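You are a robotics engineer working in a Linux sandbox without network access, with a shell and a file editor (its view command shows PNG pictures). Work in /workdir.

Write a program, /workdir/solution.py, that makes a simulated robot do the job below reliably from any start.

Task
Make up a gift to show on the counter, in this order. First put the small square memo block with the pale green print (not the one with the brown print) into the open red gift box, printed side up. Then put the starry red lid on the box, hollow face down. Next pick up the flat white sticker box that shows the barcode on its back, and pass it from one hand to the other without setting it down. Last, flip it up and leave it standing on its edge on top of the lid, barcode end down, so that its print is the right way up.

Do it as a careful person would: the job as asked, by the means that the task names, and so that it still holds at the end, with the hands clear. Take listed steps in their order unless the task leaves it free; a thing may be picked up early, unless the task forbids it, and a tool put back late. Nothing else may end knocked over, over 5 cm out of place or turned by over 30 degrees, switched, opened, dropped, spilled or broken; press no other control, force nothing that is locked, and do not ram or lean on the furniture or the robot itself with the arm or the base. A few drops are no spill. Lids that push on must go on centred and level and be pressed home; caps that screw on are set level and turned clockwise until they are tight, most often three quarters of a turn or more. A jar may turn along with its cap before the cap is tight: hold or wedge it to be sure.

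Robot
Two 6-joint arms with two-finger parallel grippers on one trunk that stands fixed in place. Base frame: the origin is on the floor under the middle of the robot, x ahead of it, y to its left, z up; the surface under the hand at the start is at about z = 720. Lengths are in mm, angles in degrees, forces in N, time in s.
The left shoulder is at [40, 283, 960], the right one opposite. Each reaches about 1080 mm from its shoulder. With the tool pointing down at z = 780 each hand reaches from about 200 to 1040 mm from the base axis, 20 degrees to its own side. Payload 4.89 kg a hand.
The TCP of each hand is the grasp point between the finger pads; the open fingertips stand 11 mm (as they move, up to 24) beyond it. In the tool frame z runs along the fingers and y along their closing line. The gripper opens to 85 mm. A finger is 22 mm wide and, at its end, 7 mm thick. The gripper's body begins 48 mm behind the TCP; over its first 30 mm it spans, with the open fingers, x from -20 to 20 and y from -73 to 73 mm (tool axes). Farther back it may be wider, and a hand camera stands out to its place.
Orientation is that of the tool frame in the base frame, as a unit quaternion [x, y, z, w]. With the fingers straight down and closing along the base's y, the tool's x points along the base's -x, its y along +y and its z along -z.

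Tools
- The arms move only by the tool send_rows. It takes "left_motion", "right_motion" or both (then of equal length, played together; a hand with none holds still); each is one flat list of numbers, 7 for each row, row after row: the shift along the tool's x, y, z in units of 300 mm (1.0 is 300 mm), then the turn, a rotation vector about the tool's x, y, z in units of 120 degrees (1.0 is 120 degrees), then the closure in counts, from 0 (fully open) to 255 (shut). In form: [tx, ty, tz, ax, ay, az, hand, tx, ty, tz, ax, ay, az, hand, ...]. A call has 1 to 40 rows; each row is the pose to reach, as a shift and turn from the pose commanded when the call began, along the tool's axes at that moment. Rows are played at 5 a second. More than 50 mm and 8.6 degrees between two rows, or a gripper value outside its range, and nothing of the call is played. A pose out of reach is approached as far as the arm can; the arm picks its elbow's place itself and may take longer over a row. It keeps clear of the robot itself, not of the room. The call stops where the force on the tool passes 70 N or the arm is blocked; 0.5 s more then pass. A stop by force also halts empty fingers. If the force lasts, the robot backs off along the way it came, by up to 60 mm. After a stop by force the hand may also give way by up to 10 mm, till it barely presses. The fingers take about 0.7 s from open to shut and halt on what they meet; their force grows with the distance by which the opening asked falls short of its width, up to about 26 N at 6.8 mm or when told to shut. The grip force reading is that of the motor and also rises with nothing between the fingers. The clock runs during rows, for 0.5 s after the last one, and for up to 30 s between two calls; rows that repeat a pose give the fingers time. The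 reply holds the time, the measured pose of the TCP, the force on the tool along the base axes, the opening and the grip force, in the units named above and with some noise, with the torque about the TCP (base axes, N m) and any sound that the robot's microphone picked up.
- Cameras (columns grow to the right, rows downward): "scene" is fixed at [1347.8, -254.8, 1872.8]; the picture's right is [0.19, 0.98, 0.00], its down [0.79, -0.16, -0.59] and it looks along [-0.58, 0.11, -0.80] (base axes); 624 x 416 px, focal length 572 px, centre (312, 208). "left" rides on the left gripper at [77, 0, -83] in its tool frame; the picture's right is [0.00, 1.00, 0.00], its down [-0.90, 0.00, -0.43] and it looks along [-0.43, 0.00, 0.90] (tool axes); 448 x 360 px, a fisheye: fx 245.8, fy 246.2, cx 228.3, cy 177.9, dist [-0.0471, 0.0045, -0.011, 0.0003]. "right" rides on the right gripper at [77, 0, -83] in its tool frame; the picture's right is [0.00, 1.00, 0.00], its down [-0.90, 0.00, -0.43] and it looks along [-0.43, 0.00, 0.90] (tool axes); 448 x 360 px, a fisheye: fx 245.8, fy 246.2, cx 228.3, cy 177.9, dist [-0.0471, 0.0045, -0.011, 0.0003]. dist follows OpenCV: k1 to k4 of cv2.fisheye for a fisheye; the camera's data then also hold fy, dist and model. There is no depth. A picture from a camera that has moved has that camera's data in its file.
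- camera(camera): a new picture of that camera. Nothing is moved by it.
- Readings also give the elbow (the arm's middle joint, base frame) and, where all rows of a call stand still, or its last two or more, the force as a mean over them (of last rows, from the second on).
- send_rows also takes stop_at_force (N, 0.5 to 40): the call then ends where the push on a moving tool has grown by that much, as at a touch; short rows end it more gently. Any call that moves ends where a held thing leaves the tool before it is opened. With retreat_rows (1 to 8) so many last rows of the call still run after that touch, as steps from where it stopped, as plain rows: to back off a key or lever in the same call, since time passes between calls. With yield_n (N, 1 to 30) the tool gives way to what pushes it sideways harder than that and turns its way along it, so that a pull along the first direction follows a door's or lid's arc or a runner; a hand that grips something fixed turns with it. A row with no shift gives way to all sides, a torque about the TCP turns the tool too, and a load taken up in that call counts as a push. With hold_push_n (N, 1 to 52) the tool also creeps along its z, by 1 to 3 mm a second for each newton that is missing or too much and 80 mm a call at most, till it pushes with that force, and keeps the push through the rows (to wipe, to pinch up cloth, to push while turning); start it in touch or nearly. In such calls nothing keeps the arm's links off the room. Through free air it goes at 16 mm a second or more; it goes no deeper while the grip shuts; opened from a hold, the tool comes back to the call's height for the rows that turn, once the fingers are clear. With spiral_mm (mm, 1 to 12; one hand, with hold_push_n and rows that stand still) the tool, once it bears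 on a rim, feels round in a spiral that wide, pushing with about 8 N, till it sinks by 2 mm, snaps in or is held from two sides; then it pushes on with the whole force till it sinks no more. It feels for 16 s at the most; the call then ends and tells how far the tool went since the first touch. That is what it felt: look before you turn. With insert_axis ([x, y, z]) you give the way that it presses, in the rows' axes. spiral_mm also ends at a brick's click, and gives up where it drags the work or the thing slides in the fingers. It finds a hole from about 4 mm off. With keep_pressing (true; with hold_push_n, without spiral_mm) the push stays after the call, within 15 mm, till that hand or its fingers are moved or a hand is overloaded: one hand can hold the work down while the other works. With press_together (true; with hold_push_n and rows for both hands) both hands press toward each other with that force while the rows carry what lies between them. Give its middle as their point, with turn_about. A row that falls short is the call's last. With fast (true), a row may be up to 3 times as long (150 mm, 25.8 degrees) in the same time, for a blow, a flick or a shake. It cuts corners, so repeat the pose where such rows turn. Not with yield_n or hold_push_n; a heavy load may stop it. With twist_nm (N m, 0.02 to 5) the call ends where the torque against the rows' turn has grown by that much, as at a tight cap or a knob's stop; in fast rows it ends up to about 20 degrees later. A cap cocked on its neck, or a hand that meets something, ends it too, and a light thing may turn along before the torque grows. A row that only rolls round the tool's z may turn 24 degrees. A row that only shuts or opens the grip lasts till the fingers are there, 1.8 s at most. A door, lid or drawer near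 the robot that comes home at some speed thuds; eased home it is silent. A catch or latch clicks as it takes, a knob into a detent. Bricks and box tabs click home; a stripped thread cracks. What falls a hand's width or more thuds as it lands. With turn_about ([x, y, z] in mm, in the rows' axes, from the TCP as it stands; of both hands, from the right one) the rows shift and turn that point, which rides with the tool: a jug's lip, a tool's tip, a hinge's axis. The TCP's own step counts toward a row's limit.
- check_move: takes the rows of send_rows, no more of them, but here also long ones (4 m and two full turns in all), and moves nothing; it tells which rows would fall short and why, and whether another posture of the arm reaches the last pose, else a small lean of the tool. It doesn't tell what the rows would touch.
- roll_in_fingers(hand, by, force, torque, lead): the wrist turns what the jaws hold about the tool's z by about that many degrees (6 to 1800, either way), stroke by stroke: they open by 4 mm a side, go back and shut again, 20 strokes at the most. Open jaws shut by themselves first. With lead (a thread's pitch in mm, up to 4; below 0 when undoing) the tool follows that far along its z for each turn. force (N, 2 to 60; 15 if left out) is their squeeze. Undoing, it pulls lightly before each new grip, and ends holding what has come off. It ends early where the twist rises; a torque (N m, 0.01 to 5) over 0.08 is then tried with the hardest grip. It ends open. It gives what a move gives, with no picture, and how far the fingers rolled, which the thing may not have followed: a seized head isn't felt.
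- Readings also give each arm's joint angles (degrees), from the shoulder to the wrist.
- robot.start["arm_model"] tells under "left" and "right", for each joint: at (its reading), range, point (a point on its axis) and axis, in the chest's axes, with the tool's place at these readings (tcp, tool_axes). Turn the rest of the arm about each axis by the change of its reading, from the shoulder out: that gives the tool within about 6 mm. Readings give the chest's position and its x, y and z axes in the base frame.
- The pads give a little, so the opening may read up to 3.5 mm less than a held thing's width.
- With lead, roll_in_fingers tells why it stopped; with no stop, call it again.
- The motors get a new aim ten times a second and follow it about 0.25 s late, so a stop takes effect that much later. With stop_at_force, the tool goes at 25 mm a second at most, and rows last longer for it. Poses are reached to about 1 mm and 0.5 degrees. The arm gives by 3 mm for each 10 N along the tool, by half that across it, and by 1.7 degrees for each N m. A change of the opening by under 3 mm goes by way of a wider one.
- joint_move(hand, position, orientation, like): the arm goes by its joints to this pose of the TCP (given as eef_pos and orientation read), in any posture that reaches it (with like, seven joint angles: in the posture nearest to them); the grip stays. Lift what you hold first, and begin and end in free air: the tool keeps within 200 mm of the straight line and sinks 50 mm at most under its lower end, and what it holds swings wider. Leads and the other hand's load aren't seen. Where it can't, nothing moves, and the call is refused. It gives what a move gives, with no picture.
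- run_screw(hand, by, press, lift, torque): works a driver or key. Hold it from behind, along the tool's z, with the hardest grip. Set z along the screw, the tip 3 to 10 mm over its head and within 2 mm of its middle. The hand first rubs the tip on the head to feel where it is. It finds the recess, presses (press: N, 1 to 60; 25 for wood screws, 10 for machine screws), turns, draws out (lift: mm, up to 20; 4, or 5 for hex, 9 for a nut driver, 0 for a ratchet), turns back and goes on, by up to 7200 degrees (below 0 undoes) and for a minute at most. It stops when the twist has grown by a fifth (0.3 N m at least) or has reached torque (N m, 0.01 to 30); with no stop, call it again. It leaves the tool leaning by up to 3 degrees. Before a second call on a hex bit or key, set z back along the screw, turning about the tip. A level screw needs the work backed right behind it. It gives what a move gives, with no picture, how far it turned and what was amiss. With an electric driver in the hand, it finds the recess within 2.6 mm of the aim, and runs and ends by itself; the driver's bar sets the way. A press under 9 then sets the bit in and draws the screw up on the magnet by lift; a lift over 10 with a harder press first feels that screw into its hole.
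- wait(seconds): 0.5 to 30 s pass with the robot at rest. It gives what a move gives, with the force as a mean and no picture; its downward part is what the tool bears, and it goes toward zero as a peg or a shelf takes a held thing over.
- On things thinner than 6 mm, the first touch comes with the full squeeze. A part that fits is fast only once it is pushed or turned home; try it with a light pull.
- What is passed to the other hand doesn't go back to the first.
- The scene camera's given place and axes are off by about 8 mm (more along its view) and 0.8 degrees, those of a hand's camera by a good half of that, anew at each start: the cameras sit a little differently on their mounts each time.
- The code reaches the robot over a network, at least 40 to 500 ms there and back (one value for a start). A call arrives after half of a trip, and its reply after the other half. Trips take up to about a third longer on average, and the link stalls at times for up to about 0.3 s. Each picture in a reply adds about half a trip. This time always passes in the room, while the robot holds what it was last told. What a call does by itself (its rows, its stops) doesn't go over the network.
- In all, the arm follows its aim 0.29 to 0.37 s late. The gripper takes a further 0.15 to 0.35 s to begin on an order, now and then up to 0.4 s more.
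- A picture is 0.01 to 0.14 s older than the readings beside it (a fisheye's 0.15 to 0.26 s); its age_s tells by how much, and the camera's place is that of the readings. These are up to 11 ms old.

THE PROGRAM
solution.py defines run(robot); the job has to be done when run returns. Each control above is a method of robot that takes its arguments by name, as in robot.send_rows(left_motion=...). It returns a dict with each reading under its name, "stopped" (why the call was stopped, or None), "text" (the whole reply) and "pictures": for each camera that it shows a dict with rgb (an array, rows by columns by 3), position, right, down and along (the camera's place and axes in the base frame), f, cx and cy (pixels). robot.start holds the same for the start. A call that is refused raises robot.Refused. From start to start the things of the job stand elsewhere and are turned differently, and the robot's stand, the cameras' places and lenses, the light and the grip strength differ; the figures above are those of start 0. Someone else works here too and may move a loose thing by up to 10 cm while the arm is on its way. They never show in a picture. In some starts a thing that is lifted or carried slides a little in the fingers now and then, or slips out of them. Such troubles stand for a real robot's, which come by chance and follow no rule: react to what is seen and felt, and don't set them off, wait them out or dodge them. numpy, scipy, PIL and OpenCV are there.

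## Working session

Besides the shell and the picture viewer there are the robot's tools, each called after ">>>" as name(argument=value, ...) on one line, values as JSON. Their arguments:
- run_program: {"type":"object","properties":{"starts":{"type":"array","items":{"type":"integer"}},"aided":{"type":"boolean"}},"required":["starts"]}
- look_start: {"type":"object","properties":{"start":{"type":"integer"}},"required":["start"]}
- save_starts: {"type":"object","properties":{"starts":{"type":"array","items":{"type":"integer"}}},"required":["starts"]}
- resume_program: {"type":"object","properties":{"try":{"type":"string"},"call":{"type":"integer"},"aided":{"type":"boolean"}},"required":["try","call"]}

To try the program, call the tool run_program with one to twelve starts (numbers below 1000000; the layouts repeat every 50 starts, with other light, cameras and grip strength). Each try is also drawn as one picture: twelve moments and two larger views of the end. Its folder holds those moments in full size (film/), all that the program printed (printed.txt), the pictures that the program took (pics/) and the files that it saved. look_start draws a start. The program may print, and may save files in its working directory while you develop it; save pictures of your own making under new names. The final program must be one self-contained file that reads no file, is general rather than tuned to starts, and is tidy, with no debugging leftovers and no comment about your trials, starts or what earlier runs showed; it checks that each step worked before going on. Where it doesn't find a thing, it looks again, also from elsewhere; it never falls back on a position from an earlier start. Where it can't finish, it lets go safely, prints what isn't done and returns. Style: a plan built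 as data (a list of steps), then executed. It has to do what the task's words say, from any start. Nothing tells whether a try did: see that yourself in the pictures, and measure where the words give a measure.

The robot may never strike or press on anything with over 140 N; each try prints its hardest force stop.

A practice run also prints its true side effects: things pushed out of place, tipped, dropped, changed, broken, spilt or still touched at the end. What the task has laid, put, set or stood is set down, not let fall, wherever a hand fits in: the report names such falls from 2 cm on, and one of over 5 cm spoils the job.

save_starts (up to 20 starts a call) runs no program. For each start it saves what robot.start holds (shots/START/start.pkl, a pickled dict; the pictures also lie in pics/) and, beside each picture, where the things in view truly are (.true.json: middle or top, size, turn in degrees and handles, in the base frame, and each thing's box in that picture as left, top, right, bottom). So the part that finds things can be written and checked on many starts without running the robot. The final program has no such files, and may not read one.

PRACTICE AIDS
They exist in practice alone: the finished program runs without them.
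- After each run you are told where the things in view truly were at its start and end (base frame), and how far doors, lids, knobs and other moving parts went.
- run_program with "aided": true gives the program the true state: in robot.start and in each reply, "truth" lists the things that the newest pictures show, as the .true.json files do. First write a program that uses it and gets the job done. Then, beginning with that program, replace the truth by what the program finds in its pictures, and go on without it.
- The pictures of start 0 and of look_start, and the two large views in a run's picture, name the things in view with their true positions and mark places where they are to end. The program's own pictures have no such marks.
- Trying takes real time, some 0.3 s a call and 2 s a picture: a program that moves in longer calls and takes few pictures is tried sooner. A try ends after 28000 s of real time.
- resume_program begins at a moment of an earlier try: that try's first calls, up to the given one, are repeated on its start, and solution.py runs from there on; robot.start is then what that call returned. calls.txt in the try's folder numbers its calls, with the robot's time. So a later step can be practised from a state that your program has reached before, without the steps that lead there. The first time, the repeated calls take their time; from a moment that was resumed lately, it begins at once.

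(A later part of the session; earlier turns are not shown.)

```bash
cd /workdir; cat src/p5_work.py src/p6_moves.py
```

```text
# ---------------------------------------------------------------------------- planning

NEVER = 100.0
SHUN = 3.0
ARM_WOBBLE = 6.0
EDGE_DOUBT = 4.0
OWN_ARM_GAP = np.array([0.0, 0.0, 0.0, 18.0])
TRUNK = [(pose([10, 0, 770]), [320, 1080, 70]), (pose([0, 0, 370]), [160, 160, 740]), (pose([-110, 0, 1100]), [70, 70, 600])]
# How far a route may first draw the tool back and lift it, and likewise at its end.
STAGES = [(0, 0), (0, 80), (0, 180), (0, 300), (90, 0), (90, 170)]
PARKED = {hand: pose(MIRROR[hand] * [420, 470, 1080], DOWN) for hand in HANDS}
# Where the left hand looks from (x, y, z, turn, lean); the right hand mirrors it.
SURVEY = [
    (560, 230, 1130, 0, 15), (780, 480, 1140, 0, 10), (800, 160, 1100, 0, 10),
    (740, 170, 1100, 80, 0), (720, 330, 1120, -70, 10), (790, 200, 1070, -150, 0),
]


def strain_of(room):
    """Zero where there is room enough (one or more), rising steeply to NEVER where there is none."""
    return (1 / np.clip(room, 1 / 11, 1) - 1) ** 2 + np.clip(1 - 11 * room, 0, 40)


def folding(balls):
    """How near a gripper is to its own arm."""
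    return strain_of(room_between(balls[..., GRIPPER, :] + OWN_ARM_GAP, balls[..., LONG_LINKS, :]))


class Scene:
    """Where everything is, and how tight a place or a posture would be.

    `shunned` holds the tool poses at which a hand has met trouble during the present step.
    """

    def __init__(self, things, edge, clutter):
        self.things, self.edge, self.clutter = things, edge, clutter
        self.shunned = {hand: [] for hand in HANDS}

    def crowding(self, balls, without=(), wary=0.0):
        """How near the balls are to the room; `wary` widens the gap that they should keep."""
        centres, radii = balls[..., :3], balls[..., 3]
        blocks = (nudged(self.edge, [500 - EDGE_DOUBT, 0, -500, 0, 0, 0]), [1000, 3000, 1000]), *TRUNK
        distances = [distance_to_block(centres, *block) for block in blocks]
        distances += [distance_to_thing(centres, name, T) - ARM_WOBBLE * (radii > 30)
                      for name, T in self.things.items() if name not in without]
        room = ((np.min(distances, axis=0) - radii) / (1 + radii / 2 + wary)).min(axis=-1)
        gap = (self.clutter.distance(centres) - radii).min(axis=-1) - wary / 2
        return strain_of(room) + 3 * np.maximum(1 - gap / 24, 0) ** 2

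    def misgiving(self, hand, T):
        """How near tool poses are to the arm's limits, and to where it has met trouble."""
        return strain_of(joint_room(joints(hand, T)) / 12) + sum(
            SHUN * np.exp(-np.sum(((T - spot) / [0.4, 0.4, 0.4, 70]) ** 2, axis=(-1, -2))) for spot in self.shunned[hand])

    def strain(self, hand, T, opening, without=(), beside=None, wary=0.0):
        """How near tool poses bring the arm to its limits, itself, the room and the balls `beside` it."""
        strain = self.misgiving(hand, T)
        able = strain < NEVER
        balls = body_balls(hand, joints(hand, T[able]), np.broadcast_to(opening, able.shape)[able])
        strain[able] += folding(balls) + self.crowding(balls, without, wary)
        if beside is not None:
            strain[able] += strain_of(room_between(balls, beside, wary))
        return strain

    def snugness(self, name, T):
        """The crowding of a thing itself, a little above these poses."""
        return self.crowding(moved_balls(shifted(T, 8 * Z), thing_balls(name)), [name])


def path_by_joints(hand, A, B, shares):
    start, end = joints(hand, A), joints(hand, B)
    return arm_frames(hand, start + np.multiply.outer(shares, end - start))[0]


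def routes(hand, start, goal):
    """Routes that keep within the joints' ranges: the effort that each takes, and its poses."""
    def stages(T):
        return [shifted(backed(T, back), up * Z) for back, up in STAGES]

    found, shares = [], np.linspace(0, 1, 80)
    for first, last, via, by_joints in product(stages(start), stages(goal), (0, 1), (0, 1)):
        ways = [first, *[PARKED[hand]] * via, last]
        legs = [path_by_joints(hand, A, B, shares) if by_joints else between(A, B, shares) for A, B in zip(ways, ways[1:])]
        route = np.concatenate([between(start, first, shares), *legs, between(last, goal, shares)])
        q = joints(hand, route)
        swings = np.abs(np.diff(q, axis=0)).max(axis=1)
        if swings.max() < 10 and joint_room(q).min() > min(joint_room(q[[0, -1]]).min(), 3) - 1:
            found.append((swings.sum() / 400, by_joints, route))
    return found


def search(views, name, beds, others, strict=True):
    """The thing's pose on one of the beds, or None."""
    def taken(T):
        return any(other != name and {name, other} <= {*RED} and apart(T, at)[0] < 50 for other, at in others.items())

    guesses = sorted((guess for bed in beds for guess in rough_places(views, name, bed)), key=lambda pair: -pair[0])
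    fits = [fit_thing(views, name, T, freedom(T)) for _, T in guesses[:5 + len(beds) // 2] if not taken(T)]
    fits = sorted((fit for fit in fits if fit.sure or not strict), key=lambda fit: -fit.support)
    return next((T for T in (as_printed(views, name, fit.pose) for fit in fits) if T is not None), None)


def make_out(views, overview):
    """Finds the things, calibrates the cameras on them and returns the scene."""
    for strict, names in ((False, (LID, BOX, STICKER)), (True, (LID, BOX, STICKER, MEMO))):
        things = {}
        for name in names:
            T = search(views, name, [OPEN_COUNTER], things, strict)
            if T is not None:
                things[name] = T
            elif strict:
                raise Trouble(f"the {name} is not found")
        if things:
            calibrate(views, things, HANDS, (3, 2) if strict else (9, 5, 3, 2))
    calibrate(views + overview, things, ["scene"], (16, 9, 5, 3, 2))
    edge = counter_edge(views)
    return Scene(things, edge, Clutter(views + overview, things, edge))


# ------------------------------------------------------------------------------- holds

FINGER_WIDTH, FINGER_THICKNESS = 22.0, 7.0
PALM = np.array([(x, 0, -48.0) for x in (-20, 0, 20)])
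RISE = 75.0
LID_GAP = 8.0
MEMO_SPAN, MEMO_RELEASE = 74.0, 79.0
PINCH_OPENING, PINCH_APPROACH = 44.0, 65.0
WALL_OPENING = 28.0
OVER_EDGE = 21.0


@dataclass
class Holds:
    """Ways to hold a thing: for each hand in it, tool poses in the thing's frame and openings.

    `faults` is what speaks against each way, wherever the thing is.
    """

    name: str
    grips: dict
    openings: dict
    faults: np.ndarray

    @classmethod
    def of(cls, name, ways, faults=0.0):
        """From a list of {hand: (grip, opening)}."""
        grips, openings = ({hand: np.array([way[hand][i] for way in ways]) for hand in ways[0]} for i in (0, 1))
        return cls(name, grips, openings, np.zeros(len(ways)) + faults)

    def __getitem__(self, which):
        grips, openings = ({hand: part[hand][which] for hand in part} for part in (self.grips, self.openings))
        return Holds(self.name, grips, openings, self.faults[which])

    def way(self, index):
        return {hand: (self.grips[hand][index], self.openings[hand][index]) for hand in self.grips}

    def strain(self, scene, poses):
        """The strain of each hold (rows) with the thing at each of the poses (columns)."""
        tools = {hand: poses @ grips[:, None] for hand, grips in self.grips.items()}
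        strain = sum(scene.strain(hand, T, self.openings[hand][:, None], [self.name]) for hand, T in tools.items())
        if len(tools) == 2:
            rows, columns = np.nonzero(strain < NEVER)
            both = [body_balls(hand, joints(hand, T[rows, columns]), self.openings[hand][rows])
                    for hand, T in tools.items()]
            strain[rows, columns] += strain_of(room_between(*both))
        return strain + self.faults[:, None]

    def lifting_strain(self, scene, poses):
        return np.maximum(self.strain(scene, poses), self.strain(scene, shifted(poses, RISE * Z)))

    def twist(self, starts, ends):
        """For each hold, start and end: NEVER if two hands could not keep their hold on the way."""
        twist = np.zeros((len(self.faults), len(starts), len(ends)))
        for hand, grips in self.grips.items() if len(self.grips) == 2 else ():
            first, last = (joints(hand, poses @ grips[:, None]) for poses in (starts, ends))
            twist += NEVER * (np.abs(first[:, :, None] - last[:, None]).max(axis=-1) > 150)
        return twist

    def backed(self, hand, distance):
        return replace(self, grips={**self.grips, hand: backed(self.grips[hand], distance)})


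def tip_corners(axes, opening):
    """The fingertips' outer corners, from the TCP."""
    return np.array([(x * FINGER_WIDTH / 2, y * (opening / 2 + FINGER_THICKNESS), fingertip(opening))
                     for x, y in product((-1, 1), repeat=2)]) @ axes.T


def memo_holds(hand):
    """Grips on two sides of the memo block, the tool leaning about the line of closing."""
    ways, faults = [], []
    for side, lean in product(range(0, 360, 90), range(-180, 180, 12)):
        axes = turn(Z, side) @ turn(Y, lean) @ DOWN
        inward = np.sign(axes[2, 2])
        depth = SIZE[MEMO][2] / 2 - 4 - (inward * tip_corners(axes, SIZE[MEMO][0])[:, 2]).max()
        ways.append({hand: (pose(-8 * axes[:, 2] * [1, 1, 0] + inward * depth * Z, axes), MEMO_SPAN)})
        faults.append((wrapped(lean, 180) / 100) ** 2)
    return Holds.of(MEMO, ways, faults)


def top_holds(name, T, hand):
    """Both fingertips set on the middle of the upper face of a thing at T."""
    opening, ways = min(60.0, SIZE[name][1] - 30), []
    face = pose(axes=UPRIGHT if T[2, 2] > 0 else OVERTURNED)
    for side, lean in product(range(0, 360, 15), (0, -15, 15, -30, 30)):
        axes = turn(Z, side) @ turn(Y, lean) @ DOWN
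        tips = tip_corners(axes, opening)
        touch = tips[tips[:, 2] < tips[:, 2].min() + 0.5].mean(axis=0)
        ways.append({hand: (face @ pose(Z * SIZE[name][2] / 2 - touch, axes), opening)})
    return Holds.of(name, ways)


def wall_holds(hand):
    """Pinches on the open box's walls, from above."""
    ways = []
    for side, flip, lean in product(range(0, 360, 90), (90, -90), (0, -20, 20)):
        out = turn(Z, side) @ X
        position = out * (np.abs(out) @ SIZE[BOX] - WALL) / 2 + Z * (SIZE[BOX][2] / 2 + 4)
        ways.append({hand: (pose(position, turn(Z, side + flip) @ turn(Y, lean) @ DOWN), WALL_OPENING)})
    return Holds.of(BOX, ways)


def lid_grip(side, lean, tilt, roll, opening):
    """Fingertips just off the middle of a wall, the tool leaning outward and tilting along it."""
    axes = turn(X, tilt) @ turn(Y, lean) @ turn(Z, roll) @ DOWN
    tips = tip_corners(axes, opening)
    touch = tips[tips[:, 0] < tips[:, 0].min() + 0.5].mean(axis=0)
    wall = np.abs(turn(Z, side) @ X) @ SIZE[LID] / 2
    height = max(3 - SIZE[LID][2] / 2 - tips[:, 2].min(), -touch[2])
    return pose(axes=turn(Z, side)) @ pose([wall + LID_GAP - touch[0], -touch[1], height], axes), opening


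def lid_holds():
    """One hand bears on a wall with open fingers, the other opposite it with open or shut ones."""
    broad = [(lean, 0, 0, JAW) for lean in (26, 18, 34)]
    narrow = [(14, tilt, roll, 0.0) for tilt in (-15, 15, -30, 30, -45, 45) for roll in (-90, 90)]
    ways, faults = [], []
    for left, right in (*product(broad, broad), *product(broad, narrow), *product(narrow, broad)):
        for side in range(0, 360, 90):
            ways.append({"left": lid_grip(side, *left), "right": lid_grip(side + 180, *right)})
            faults.append(0.4 * (left in narrow or right in narrow) + 0.02 * (left != right))
    return Holds.of(LID, ways, faults)


def sticker_holds(hand):
    """Pinches round the sticker box's rim, the tool lying in its plane."""
    ways, slants = [], (0, 15, 30, 38, 45, 52, 59)
    for side, along, slant, flip in product(range(0, 360, 90), range(-42, 43, 21), np.union1d(slants, np.negative(slants)), (-1, 1)):
        out = turn(Z, side) @ X
        z = turn(Z, slant) @ -out
        position = out * (np.abs(out) @ SIZE[STICKER] / 2 - (15 if side % 180 == 0 else 9)) + along * np.cross(Z, out)
        grip = tool_pose(position, flip * np.cross(Z, z), z)
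        if distance_to_block(carried(grip, PALM), pose(), SIZE[STICKER]).min() > 4:
            ways.append({hand: (grip, PINCH_OPENING)})
    return Holds.of(STICKER, ways)


# ------------------------------------------------------------------------------ places


def free_spots(scene, name, rests=(UPRIGHT,)):
    """Poses spread over the open counter where the thing could be set down."""
    count = 120 + 40 * len(rests)
    shares = np.outer(np.arange(1, 6 * count), [0.8191725, 0.6710436, 0.5497005]) % 1
    rests = np.resize(rests, (len(shares), 3, 3))
    positions = shares * [260, 700, 0] + [SIZE[name][0] * 0.6 + 15, -420, 0] + np.outer(
        np.abs(rests[:, 2]) @ SIZE[name] / 2, Z)
    spots = scene.edge @ pose(positions, turn(Z, 360 * shares[:, 2]) @ rests)
    padded = moved_balls(shifted(spots, 25 * Z), thing_balls(name) + [0, 0, 0, 8])
    return spots[scene.crowding(padded, [name]) < 0.3][:count]


def spots_at_edge(scene):
    """Poses of the sticker box in which it stands out over the counter's edge."""
    return np.array([scene.edge @ pose([OVER_EDGE, aside, SIZE[STICKER][2] / 2], turn(Z, yaw) @ rest)
                     for aside, yaw, rest in product(range(-400, 401, 50), range(0, 360, 30), RESTS[:2])])


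def places_in_box(scene):
    """Poses of the memo block on the box's floor."""
    floor = WALL + SIZE[MEMO][2] / 2 - SIZE[BOX][2] / 2
    return np.array([scene.things[BOX] @ pose([0, aside, floor], turn(Z, side + skew))
                     for aside, skew, side in product((0, -7, 7), (0, -10, 10), range(0, 360, 90))])


LID_ON_BOX = pose([0, 0, (SIZE[BOX][2] - SIZE[LID][2]) / 2 + WALL])


def seats_on(box):
    return box @ LID_ON_BOX @ pose(axes=turn(Z, np.array([0, 180])))


def stands_on_lid(scene):
    """Poses of the sticker box on its barcode end on the lid, and how far across the lid each is."""
    yaws = np.arange(0, 360, 15)
    poses = scene.things[GIFT] @ pose([0, 0, (SIZE[GIFT][2] + SIZE[STICKER][0]) / 2], turn(Z, yaws) @ turn(Y, 90))
    return poses, 1.5 * np.cos(np.radians(yaws)) ** 8


def well_inside(scene, name, poses):
    return carried(inverse(scene.edge), place(poses))[:, 0] > SIZE[name][0] / 2


def ring(radii):
    return np.array([turn(Z, angle) @ X * radius for radius, angle in product(radii, range(0, 360, 30))])


def slid(scene, name, offsets):
    """The thing's poses after sliding by these offsets, and how tight the way there is."""
    T = scene.things[name]
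    sweep = shifted(T, np.multiply.outer(np.linspace(0.1, 1, 10), offsets))
    return sweep[-1], np.maximum(scene.snugness(name, sweep).max(axis=0) - scene.snugness(name, T), 0)


# -------------------------------------------------------------- choosing the next move

AGAIN = 3.0
TOO_TIGHT = 40.0
# Fingertips that lean have too little grip to draw the sticker box along.
LEAN_FAULT = {STICKER: 150}


@dataclass
class Move:
    """Take a thing with one of the holds and bring it to the target."""

    strain: float
    kind: str
    holds: Holds
    index: int
    target: np.ndarray


def best_moves(table, kind, holds, targets, count=1):
    cells = zip(*np.unravel_index(np.argsort(table, axis=None, kind="stable")[:count], table.shape))
    return [Move(table[row, column], kind, holds, row, targets[column]) for row, column in cells]


def slides(scene, name, targets, faults):
    """For each hand, the best way to draw the thing over the counter to one of the targets."""
    start, moves = scene.things[name], []
    order = np.argsort(faults)[:8]
    targets, faults = targets[order], faults[order]
    for hand in HANDS:
        holds = top_holds(name, start, hand)
        tools = start @ holds.grips[hand]
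        askew = 2 * (tools[:, :3, 1] @ unit(place(targets) - place(start)).T) ** 2
        leaning = LEAN_FAULT.get(name, 2) * (1 + tools[:, 2:3, 2])
        table = holds.lifting_strain(scene, start[None]) + holds.lifting_strain(scene, targets) + askew + leaning + faults
        moves += best_moves(table, "slide", holds, targets)
    return moves


def slides_off(scene, name):
    """Ways to draw a thing that leans or lies on another onto the open counter."""
    T, offsets = scene.things[name], ring((80, 120, 160))
    if abs(T[2, 2]) < 0.25:
        return []
    flat = shifted(lying(name, *place(T)[:2], heading(T)), offsets)
    uphill = -np.sign(T[2, 2]) * unit(offsets) @ T[:3, 2]
    faults = scene.snugness(name, flat) + NEVER * ~well_inside(scene, name, flat) + 4 * (1 + uphill)
    return slides(scene, name, shifted(T, offsets), faults + np.linalg.norm(offsets, axis=1) / 150 + AGAIN)


def ways_to(scene, holds, goals, faults=0.0):
    """Moves toward the goals: straight there, to a spot to change hold at, or a slide first."""
    name, start = holds.name, scene.things[holds.name]
    firsts = holds.lifting_strain(scene, start[None])
    ends = holds.lifting_strain(scene, goals) + faults
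    moves = best_moves(firsts + ends + holds.twist(start[None], goals)[:, 0], "put", holds, goals, 12)
    if moves[0].strain < AGAIN / 2:
        return moves
    takers, finishers = (np.argsort(strains.min(axis=1), kind="stable")[:24] for strains in (firsts, ends))

    def onward(some, poses):
        """The least strain of taking the thing from each of the poses to a goal."""
        lifts = holds[some].lifting_strain(scene, poses)
        return (lifts[:, :, None] + ends[some, None] + holds[some].twist(poses, goals)).min(axis=(0, 2))

    spots = free_spots(scene, name, RESTS if name == MEMO and start[2, 2] < 0.9 else [UPRIGHT])
    rest = np.minimum(onward(finishers, spots), ends.min() + AGAIN * (5 - spots[:, 2, 2]))
    detour = sum(np.linalg.norm(place(spots) - place(T), axis=-1) for T in (start, goals[0])) / 500
    table = firsts[takers] + holds[takers].lifting_strain(scene, spots) + holds[takers].twist(start[None], spots)[:, 0]
    moves += best_moves(table + rest + detour + AGAIN, "shift", holds[takers], spots, 12)
    if not lies_on_counter(name, start):
        return moves + [replace(move, strain=move.strain + 4 * AGAIN) for move in slides_off(scene, name)]

    offsets = ring((40, 80, 130))
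    targets, tight = slid(scene, name, offsets)
    rest = np.minimum(onward(finishers, targets),
                      holds.lifting_strain(scene, targets).min(axis=0) + ends.min() + AGAIN + 1)
    faults = rest + tight + NEVER * ~well_inside(scene, name, targets) + np.linalg.norm(offsets, axis=1) / 300
    return moves + slides(scene, name, targets, faults + AGAIN + 2 * AGAIN * (start[2, 2] < 0))


def box_nudges(scene, holds):
    """For each hand, the best small shift of the box to where the lid's holds have more room."""
    box, moves = scene.things[BOX], []
    targets = np.array([lying(BOX, *(place(box) + turn(Z, angle) @ X * 38)[:2], heading(box) + twist)
                        for angle, twist in product(range(0, 360, 45), (-20, 0, 20))])
    lid = scene.things[LID][None]
    takes = holds.lifting_strain(scene, lid)
    faults = []
    for target in targets:
        after = Scene({**scene.things, BOX: target}, scene.edge, scene.clutter)
        balls = moved_balls(shifted(target, -15 * Z), thing_balls(LID))
        firsts = np.minimum(takes + holds.twist(lid, seats_on(target))[:, 0], takes.min() + AGAIN + 1)
        faults.append((firsts + holds.lifting_strain(after, seats_on(target))).min() + scene.crowding(balls, [BOX]))
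    faults = faults + NEVER * ~well_inside(scene, BOX, targets) + AGAIN / 2
    for hand in HANDS:
        walls = wall_holds(hand)
        table = walls.lifting_strain(scene, box[None]) + walls.lifting_strain(scene, targets) + faults
        moves += best_moves(table, "nudge", walls, targets)
    return moves


def easiest(moves, what):
    move = min(moves, key=lambda move: move.strain, default=None)
    if move is None or move.strain > TOO_TIGHT:
        raise Trouble(f"no way to {what}")
    return move
```

```bash
cd /workdir; cat src/p7_worker.py
```

```text
# -------------------------------------------------------------------------- the worker

HOVER = 110.0
WARY = 28.0
TIGHTEST_ROUTE = 40.0
LAST_STRETCH = 9
DRAG_FOLLOW = 0.95
# A thing's width between the fingers, and the opening asked for; the sticker box dents easily.
GRIP = {MEMO: (70.0, 58.0), STICKER: (18.0, 14.4)}


class Worker:
    """Keeps track of the things and brings the hands to them.

    `loads` gives, for each hand that holds something, its name and its pose in the tool's frame.
    `lost` names the things that have to be sought before the work goes on.
    """

    def __init__(self, robot):
        self.arms = Arms(robot)
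        self.scene = None
        self.loads = {}
        self.lost = set()
        self.surveys = 0
        self.box_nudged = False
        self.lid_home = False
        self.receiver = None

    # What the hands hold.

    def holder(self, name):
        return next((hand for hand, (held, _) in self.loads.items() if held == name), None)

    def load_pose(self, hand):
        return self.arms.tool(hand) @ self.loads[hand][1]

    def tool_for(self, hand, T):
        """The tool's pose that has the hand's load at T."""
        return T @ inverse(self.loads[hand][1])

    def load_balls(self, hand, tools):
        name, seat = self.loads[hand]
        return moved_balls(tools @ seat, thing_balls(name))

    def obstacle(self, hand):
        """The balls of an arm and of what it holds."""
        loads = [self.load_balls(hand, self.arms.tool(hand))] if hand in self.loads else []
        return np.concatenate([self.arms.balls(hand), *loads])

    def take(self, hand, name, T):
        self.loads[hand] = name, inverse(self.arms.tool(hand)) @ T
        self.scene.things.pop(name, None)

    def leave(self, hand):
        name = self.loads[hand][0]
        self.scene.things[name] = self.load_pose(hand)
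        del self.loads[hand]

    def hold_on(self, name):
        """The present hold on a thing."""
        return Holds.of(name, [{hand: (inverse(seat), self.arms.opening(hand))
                                for hand, (held, seat) in self.loads.items() if held == name}])

    def across(self, lid):
        """The lid's axis that runs from the right hand to the left."""
        span = (place(self.arms.tool("left")) - place(self.arms.tool("right"))) @ lid[:3, :3]
        return lid[:3, :3] @ np.round(unit(span * [1, 1, 0]))

    def squeezing(self):
        """Whether the lid is still between the hands."""
        left, right = (self.load_pose(hand) for hand in HANDS)
        push = (self.arms.force("left") - self.arms.force("right")) / 2
        return abs((place(left) - place(right)) @ self.across(left)) < 4 and push @ self.across(left) > 4

    def gripping(self, hand, name):
        if name == LID:
            return self.squeezing()
        width, asked = GRIP[name]
        return asked + 1.2 < self.arms.opening(hand) < width + 3.5

    def check_grip(self, hand):
        name = self.loads[hand][0]
        if not self.gripping(hand, name):
            raise Trouble(f"the {name} is not in the {hand} hand")

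    def grasp(self, hand, name, T):
        self.arms.grip(hand, GRIP[name][1])
        self.arms.stay([hand], 2)
        if not self.gripping(hand, name):
            raise Trouble(f"the {hand} hand missed the {name}")
        self.take(hand, name, T)

    # Moving.

    def tightness(self, hand, route, opening):
        """The strain on each part of the arm and its load (columns) at each pose of a route (rows)."""
        balls = body_balls(hand, joints(hand, route), np.full(len(route), opening))
        own = [self.scene.misgiving(hand, route), folding(balls)]
        if hand in self.loads:
            load = self.load_balls(hand, route)
            own.append(strain_of(room_between(load, balls[:, LONG_LINKS])))
            balls = np.concatenate([balls, load], axis=1)
        parts, beside = balls[:, :, None], self.obstacle(OTHER[hand])
        return np.column_stack([*own, self.scene.crowding(parts, wary=WARY) + strain_of(room_between(parts, beside, WARY))])

    def freest_routes(self, hand, goal, opening):
        """Yields routes to the goal, the best first, each with its tightness and its worst part.

        What is tight at either end anyway is not held against the stretch next to that end.
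        """
        def effort(swing, by_joints, route):
            if hand not in self.loads:
                return swing
            middles = carried(inverse(self.scene.edge), place(route @ self.loads[hand][1]))
            return swing + by_joints + 2 * (middles[:, 0].min() < 5) + middles[:, 2].max() / 100

        waiting = [(effort(*option), option[-1], None) for option in routes(hand, self.arms.tool(hand), goal)]
        while waiting:
            cost, route, rating = waiting.pop(np.argmin([option[0] for option in waiting]))
            if rating:
                yield route, *rating
                continue
            route = np.concatenate([route[:1], paced({hand: route}, 18, 4)[hand]])
            strain = self.tightness(hand, route, opening)
            near = np.arange(len(route))[:, None] <= LAST_STRETCH
            excess = np.maximum(strain - np.maximum(strain[0] * near, strain[-1] * near[::-1]), 0).max(axis=1)
            if excess.max() < TIGHTEST_ROUTE:
                waiting.append((cost + 2 * excess.max() + 3 * excess.mean(), route, (strain.max(axis=1), excess.max())))

    def travel(self, hand, goal, opening=None):
        """Takes the hand to the goal by the freest of several routes, slowly where it is tight."""
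        arms, options = self.arms, self.freest_routes(hand, goal, max(self.arms.opening(hand), opening or 0))
        choice = next((option for option in islice(options, 8) if arms.can_follow(hand, option[0])), None)
        if choice is None:
            self.scene.shunned[hand].append(goal)
            raise Trouble(f"no free way for the {hand} hand")
        route, tightness, worst = choice
        LOG("route", hand, worst, len(route), tightness.max())
        strides = np.clip(42 / (1 + 1.5 * np.sqrt(ndimage.maximum_filter1d(tightness, 5))), 6, 25 if hand in self.loads else 42)
        guard = {"stop_at_force": 8} if worst > TIGHTEST_ROUTE / 5 else {}
        if opening is not None:
            arms.asked[hand] = opening
        # Rows count from where a call begins, so a tight end gets a call of its own.
        apart_end = len(route) > 2 * LAST_STRETCH and tightness[-LAST_STRETCH:].max() > 0.1
        for part in (slice(1 - LAST_STRETCH), slice(-LAST_STRETCH, None)) if apart_end else (slice(None),):
            if arms.follow(hand, route[part], strides[part], **guard):
                raise Trouble(f"the {hand} arm met something on its way")
        distance, angle = apart(arms.tool(hand), goal)
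        if distance > 12 or angle > 3:
            raise Trouble(f"the {hand} hand fell short")
        if hand in self.loads:
            self.check_grip(hand)

    def is_parked(self, hand):
        return max(apart(self.arms.tool(hand), PARKED[hand])) < 15

    def park(self, *hands):
        for hand in hands:
            if not self.is_parked(hand):
                self.travel(hand, PARKED[hand], JAW)

    def feel_way(self, goals):
        """A slow straight move that should meet nothing; at a touch it goes back."""
        starts = {hand: self.arms.tool(hand) for hand in goals}
        if self.arms.move(goals, 5.0, 2.0, stop_at_force=5):
            self.arms.move_off(starts, 15)
            raise Trouble("a hand met something on its way")

    def touch_down(self, hand, goal, early):
        """Goes down until the hand or its load bears, at most `early` above the goal."""
        arms, start = self.arms, self.arms.tool(hand)
        touched = (arms.move({hand: shifted(goal, 7 * Z)}, 5.0, 2.0, stop_at_force=4)
                   or arms.move({hand: shifted(goal, -9 * Z)}, 1.5, 1.0, stop_at_force=3))
        if not touched or place(arms.tool(hand))[2] > place(goal)[2] + early:
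            arms.move({hand: start}, 15)
            raise Trouble(f"the {hand} hand found no footing where it was expected")

    def withdraw(self, hand, distance=70.0):
        """Draws an empty hand out of where it is, along its fingers or upward."""
        arms, start = self.arms, self.arms.tool(hand)
        ways = [unit(a * Z - b * start[:3, 2]) * distance for a, b in ((0, 1), (1, 1), (1, 0))]
        paths = np.array([shifted(start, np.outer(np.linspace(0.1, 1, 10), way)) for way in ways])
        strains = self.scene.strain(hand, paths, arms.opening(hand), beside=self.obstacle(OTHER[hand]))
        arms.move_off({hand: paths[strains.sum(axis=1).argmin(), -1]}, 12)

    # Looking.

    def look(self, cameras):
        return self.arms.look(cameras, [self.load_balls(hand, self.arms.tool(hand)) for hand in self.loads])

    def survey_views(self):
        """Pictures from high over the counter, from other places at each call."""
        arms, views = self.arms, []
        offset = turn(Z, 130 * self.surveys) @ [35, 0, 20] * min(self.surveys, 1)
        self.surveys += 1
        arms.asked = dict.fromkeys(HANDS, JAW)
        arms.move({hand: pose([*place(arms.tool(hand))[:2], 1100], arms.tool(hand)[:3, :3]) for hand in HANDS})
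        stations = [{hand: pose(m * np.add(position, offset), turn(Z, m[1] * yaw) @ turn(Y, -lean) @ DOWN)
                     for hand, m in MIRROR.items()} for *position, yaw, lean in SURVEY]
        for goals in [*stations, PARKED]:
            paths = {hand: path_by_joints(hand, arms.tool(hand), goals[hand], FINE) for hand in HANDS}
            arms.play(paced(paths, 42, 7.5))
            views += self.look(["scene"] if goals is PARKED else HANDS)
        return views[:-1], views[-1:]

    def go_look(self, hand, T, distance=290.0):
        """Brings the hand's camera to where it faces the broad side of a thing at T."""
        axes = np.array([turn(Z, yaw) @ turn(Y, -lean) @ DOWN
                         for yaw, lean in product(range(0, 360, 20), (-30, -10, 10, 30, 45))])
        sight = axes @ unit(np.array([-0.2, 0, 1]))
        tools = pose(place(T) - distance * sight - axes @ CAMERA, axes)
        beside = self.obstacle(OTHER[hand])
        rays = place(T) - np.linspace(0.2, 1, 12)[:, None] * distance * sight[:, None]
        hidden = room_between(with_radii(rays, 25.0), self.arms.balls(OTHER[hand])) < 0
        swing = np.abs(joints(hand, tools) - joints(hand, self.arms.tool(hand))).max(axis=-1)
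        faults = 4 * (1 - np.abs(sight @ T[:3, 2])) + 3 * hidden + swing / 150
        self.travel(hand, tools[np.argmin(self.scene.strain(hand, tools, JAW, beside=beside, wary=WARY) + faults)], JAW)

    def locate(self, name, views, anywhere=False):
        """Updates the thing's pose from these pictures; tells whether they show it."""
        things = self.scene.things
        others = {other: T for other, T in things.items() if other != name and other not in self.lost}
        if anywhere:
            T = search(views, name, beds_after_fall(name, others), others)
        elif name not in self.lost and (fit := fit_thing(views, name, things[name], freedom(things[name]))).sure:
            T = fit.pose
        else:
            T = search(views, name, [bed_under(name, things[name])], others)
        if T is None:
            return False
        things[name] = T
        self.lost.discard(name)
        return True

    def notice_moves(self, views):
        for name, T in list(self.scene.things.items()):
            if judge(views, name, T).refuted:
                self.locate(name, views)

    def miss(self, name):
        self.lost.add(name)
        raise Trouble(f"the {name} is not where it was")

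    def glance(self, name, hands):
        """Looks at a thing again; tells whether it is still about where it was."""
        before, views = self.scene.things[name], self.look([*hands, "scene"])
        seen = self.locate(name, views[:-1])
        self.notice_moves(views)
        if not seen and not self.locate(name, views):
            self.miss(name)
        distance, angle = apart(before, self.scene.things[name])
        return distance < 8 and angle < 5

    def confirm(self, name, hands):
        """Makes sure from close by that a thing has stayed in its place."""
        if judge(self.look(hands), name, self.scene.things[name]).refuted:
            self.miss(name)

    def find_lost(self):
        """Seeks what is lost, first near where it was, then all over the counter."""
        free = [hand for hand in HANDS if hand not in self.loads]
        for name in list(self.lost):
            views = []
            self.park(*free)
            for hand in free:
                self.go_look(hand, self.scene.things[name], 380)
                views += self.look([hand])
                self.park(hand)
            views += self.look(["scene"])
            self.notice_moves(views)
            if self.locate(name, views):
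                continue
            if not self.loads:
                views += self.survey_views()[0]
            if not self.locate(name, views, anywhere=True):
                raise Trouble(f"the {name} is not found")

    def follow_sticker(self, hand):
        """Measures, with the free hand's camera, how the sticker box has slid between the fingers."""
        pinch = pose(place(inverse(self.loads[hand][1])))
        views = self.arms.look([OTHER[hand], "scene"])
        guesses = self.load_pose(hand) @ pinch @ pose(axes=turn(Z, np.arange(-24, 25, 12))) @ inverse(pinch)
        fit = max((fit_thing(views, STICKER, T, FLAT * 0.4, (12, 6, 3, 2)) for T in guesses),
                  key=lambda fit: fit.support)
        LOG("follow", err(fit.pose, self.load_pose(hand)), fit)
        if not fit.sure and not judge(views[:1], STICKER, fit.pose).sure:
            raise Trouble("the sticker box is not seen in the hand")
        self.take(hand, STICKER, fit.pose)

    # Handling that several steps share.

    def slide(self, move):
        """Draws a thing over the counter with the fingertips pressed on its top."""
        arms, name, things = self.arms, move.holds.name, self.scene.things
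        (hand, (grip, opening)), = move.holds.way(move.index).items()
        self.park(OTHER[hand])
        self.travel(hand, backed(things[name] @ grip, HOVER), opening)
        if not self.glance(name, [hand]):
            return
        arms.move({hand: shifted(things[name] @ grip, 25 * Z)}, 20)
        self.touch_down(hand, things[name] @ grip, 8)
        self.confirm(name, [hand])
        way = (place(move.target) - place(things[name])) * [1, 1, 0]
        arms.move({hand: shifted(arms.tool(hand), way / DRAG_FOLLOW)}, 5, hold_push_n=5)
        things[name] = shifted(things[name], way)
        arms.move_off({hand: shifted(arms.tool(hand), 20 * Z)}, 8)
        arms.move({hand: backed(arms.tool(hand), HOVER - 20)}, 25)
        self.glance(name, [hand])

    def best_place(self, hand, places, faults, opening):
        name, seat = self.loads[hand]
        holds = Holds.of(name, [{hand: (inverse(seat), opening)}])
        table = holds.lifting_strain(self.scene, places) + self.scene.snugness(name, places) + faults
        return best_moves(table, "put", holds, places)[0]

    def let_go(self, hand, opening):
        self.check_grip(hand)
        self.leave(hand)
        self.arms.grip(hand, opening)
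        self.withdraw(hand, 95)

    def put_down(self, hand, target):
        """Carries the load to a place on the counter and leaves it there."""
        self.travel(hand, self.tool_for(hand, shifted(target, 50 * Z)))
        self.touch_down(hand, self.tool_for(hand, target), 20)
        name = self.loads[hand][0]
        self.let_go(hand, JAW if name == MEMO else PINCH_OPENING)
        self.scene.things[name] = target

    def put_aside(self, hand):
        """Sets the load down on the open counter."""
        name = self.loads[hand][0]
        spots, opening = (free_spots(self.scene, name, RESTS), JAW) if name == MEMO else (
            spots_at_edge(self.scene), PINCH_OPENING)
        faults = np.linalg.norm(place(spots) - place(self.load_pose(hand)), axis=-1) / 500 + 1 - spots[:, 2, 2]
        self.put_down(hand, easiest([self.best_place(hand, spots, faults, opening)], f"set the {name} down").target)

    def drop_load(self, hand):
        """Notes that the load has left the hand."""
        name, T = self.loads[hand][0], self.load_pose(hand)
        del self.loads[hand]
        if self.holder(name) is None:
            self.scene.things[name] = lying(name, *place(T)[:2], heading(T))
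            self.lost.add(name)

    def recover(self):
        """After trouble: notes what has slipped away, and gets empty hands into the open."""
        arms = self.arms
        for hand in [hand for hand, (name, _) in self.loads.items() if not self.gripping(hand, name)]:
            self.drop_load(hand)
        for hand in HANDS:
            if not self.is_parked(hand):
                self.scene.shunned[hand].append(arms.tool(hand))
            if hand not in self.loads and place(arms.tool(hand))[2] < 1000:
                arms.grip(hand, min(JAW, arms.opening(hand) + 20))
                self.withdraw(hand)
```

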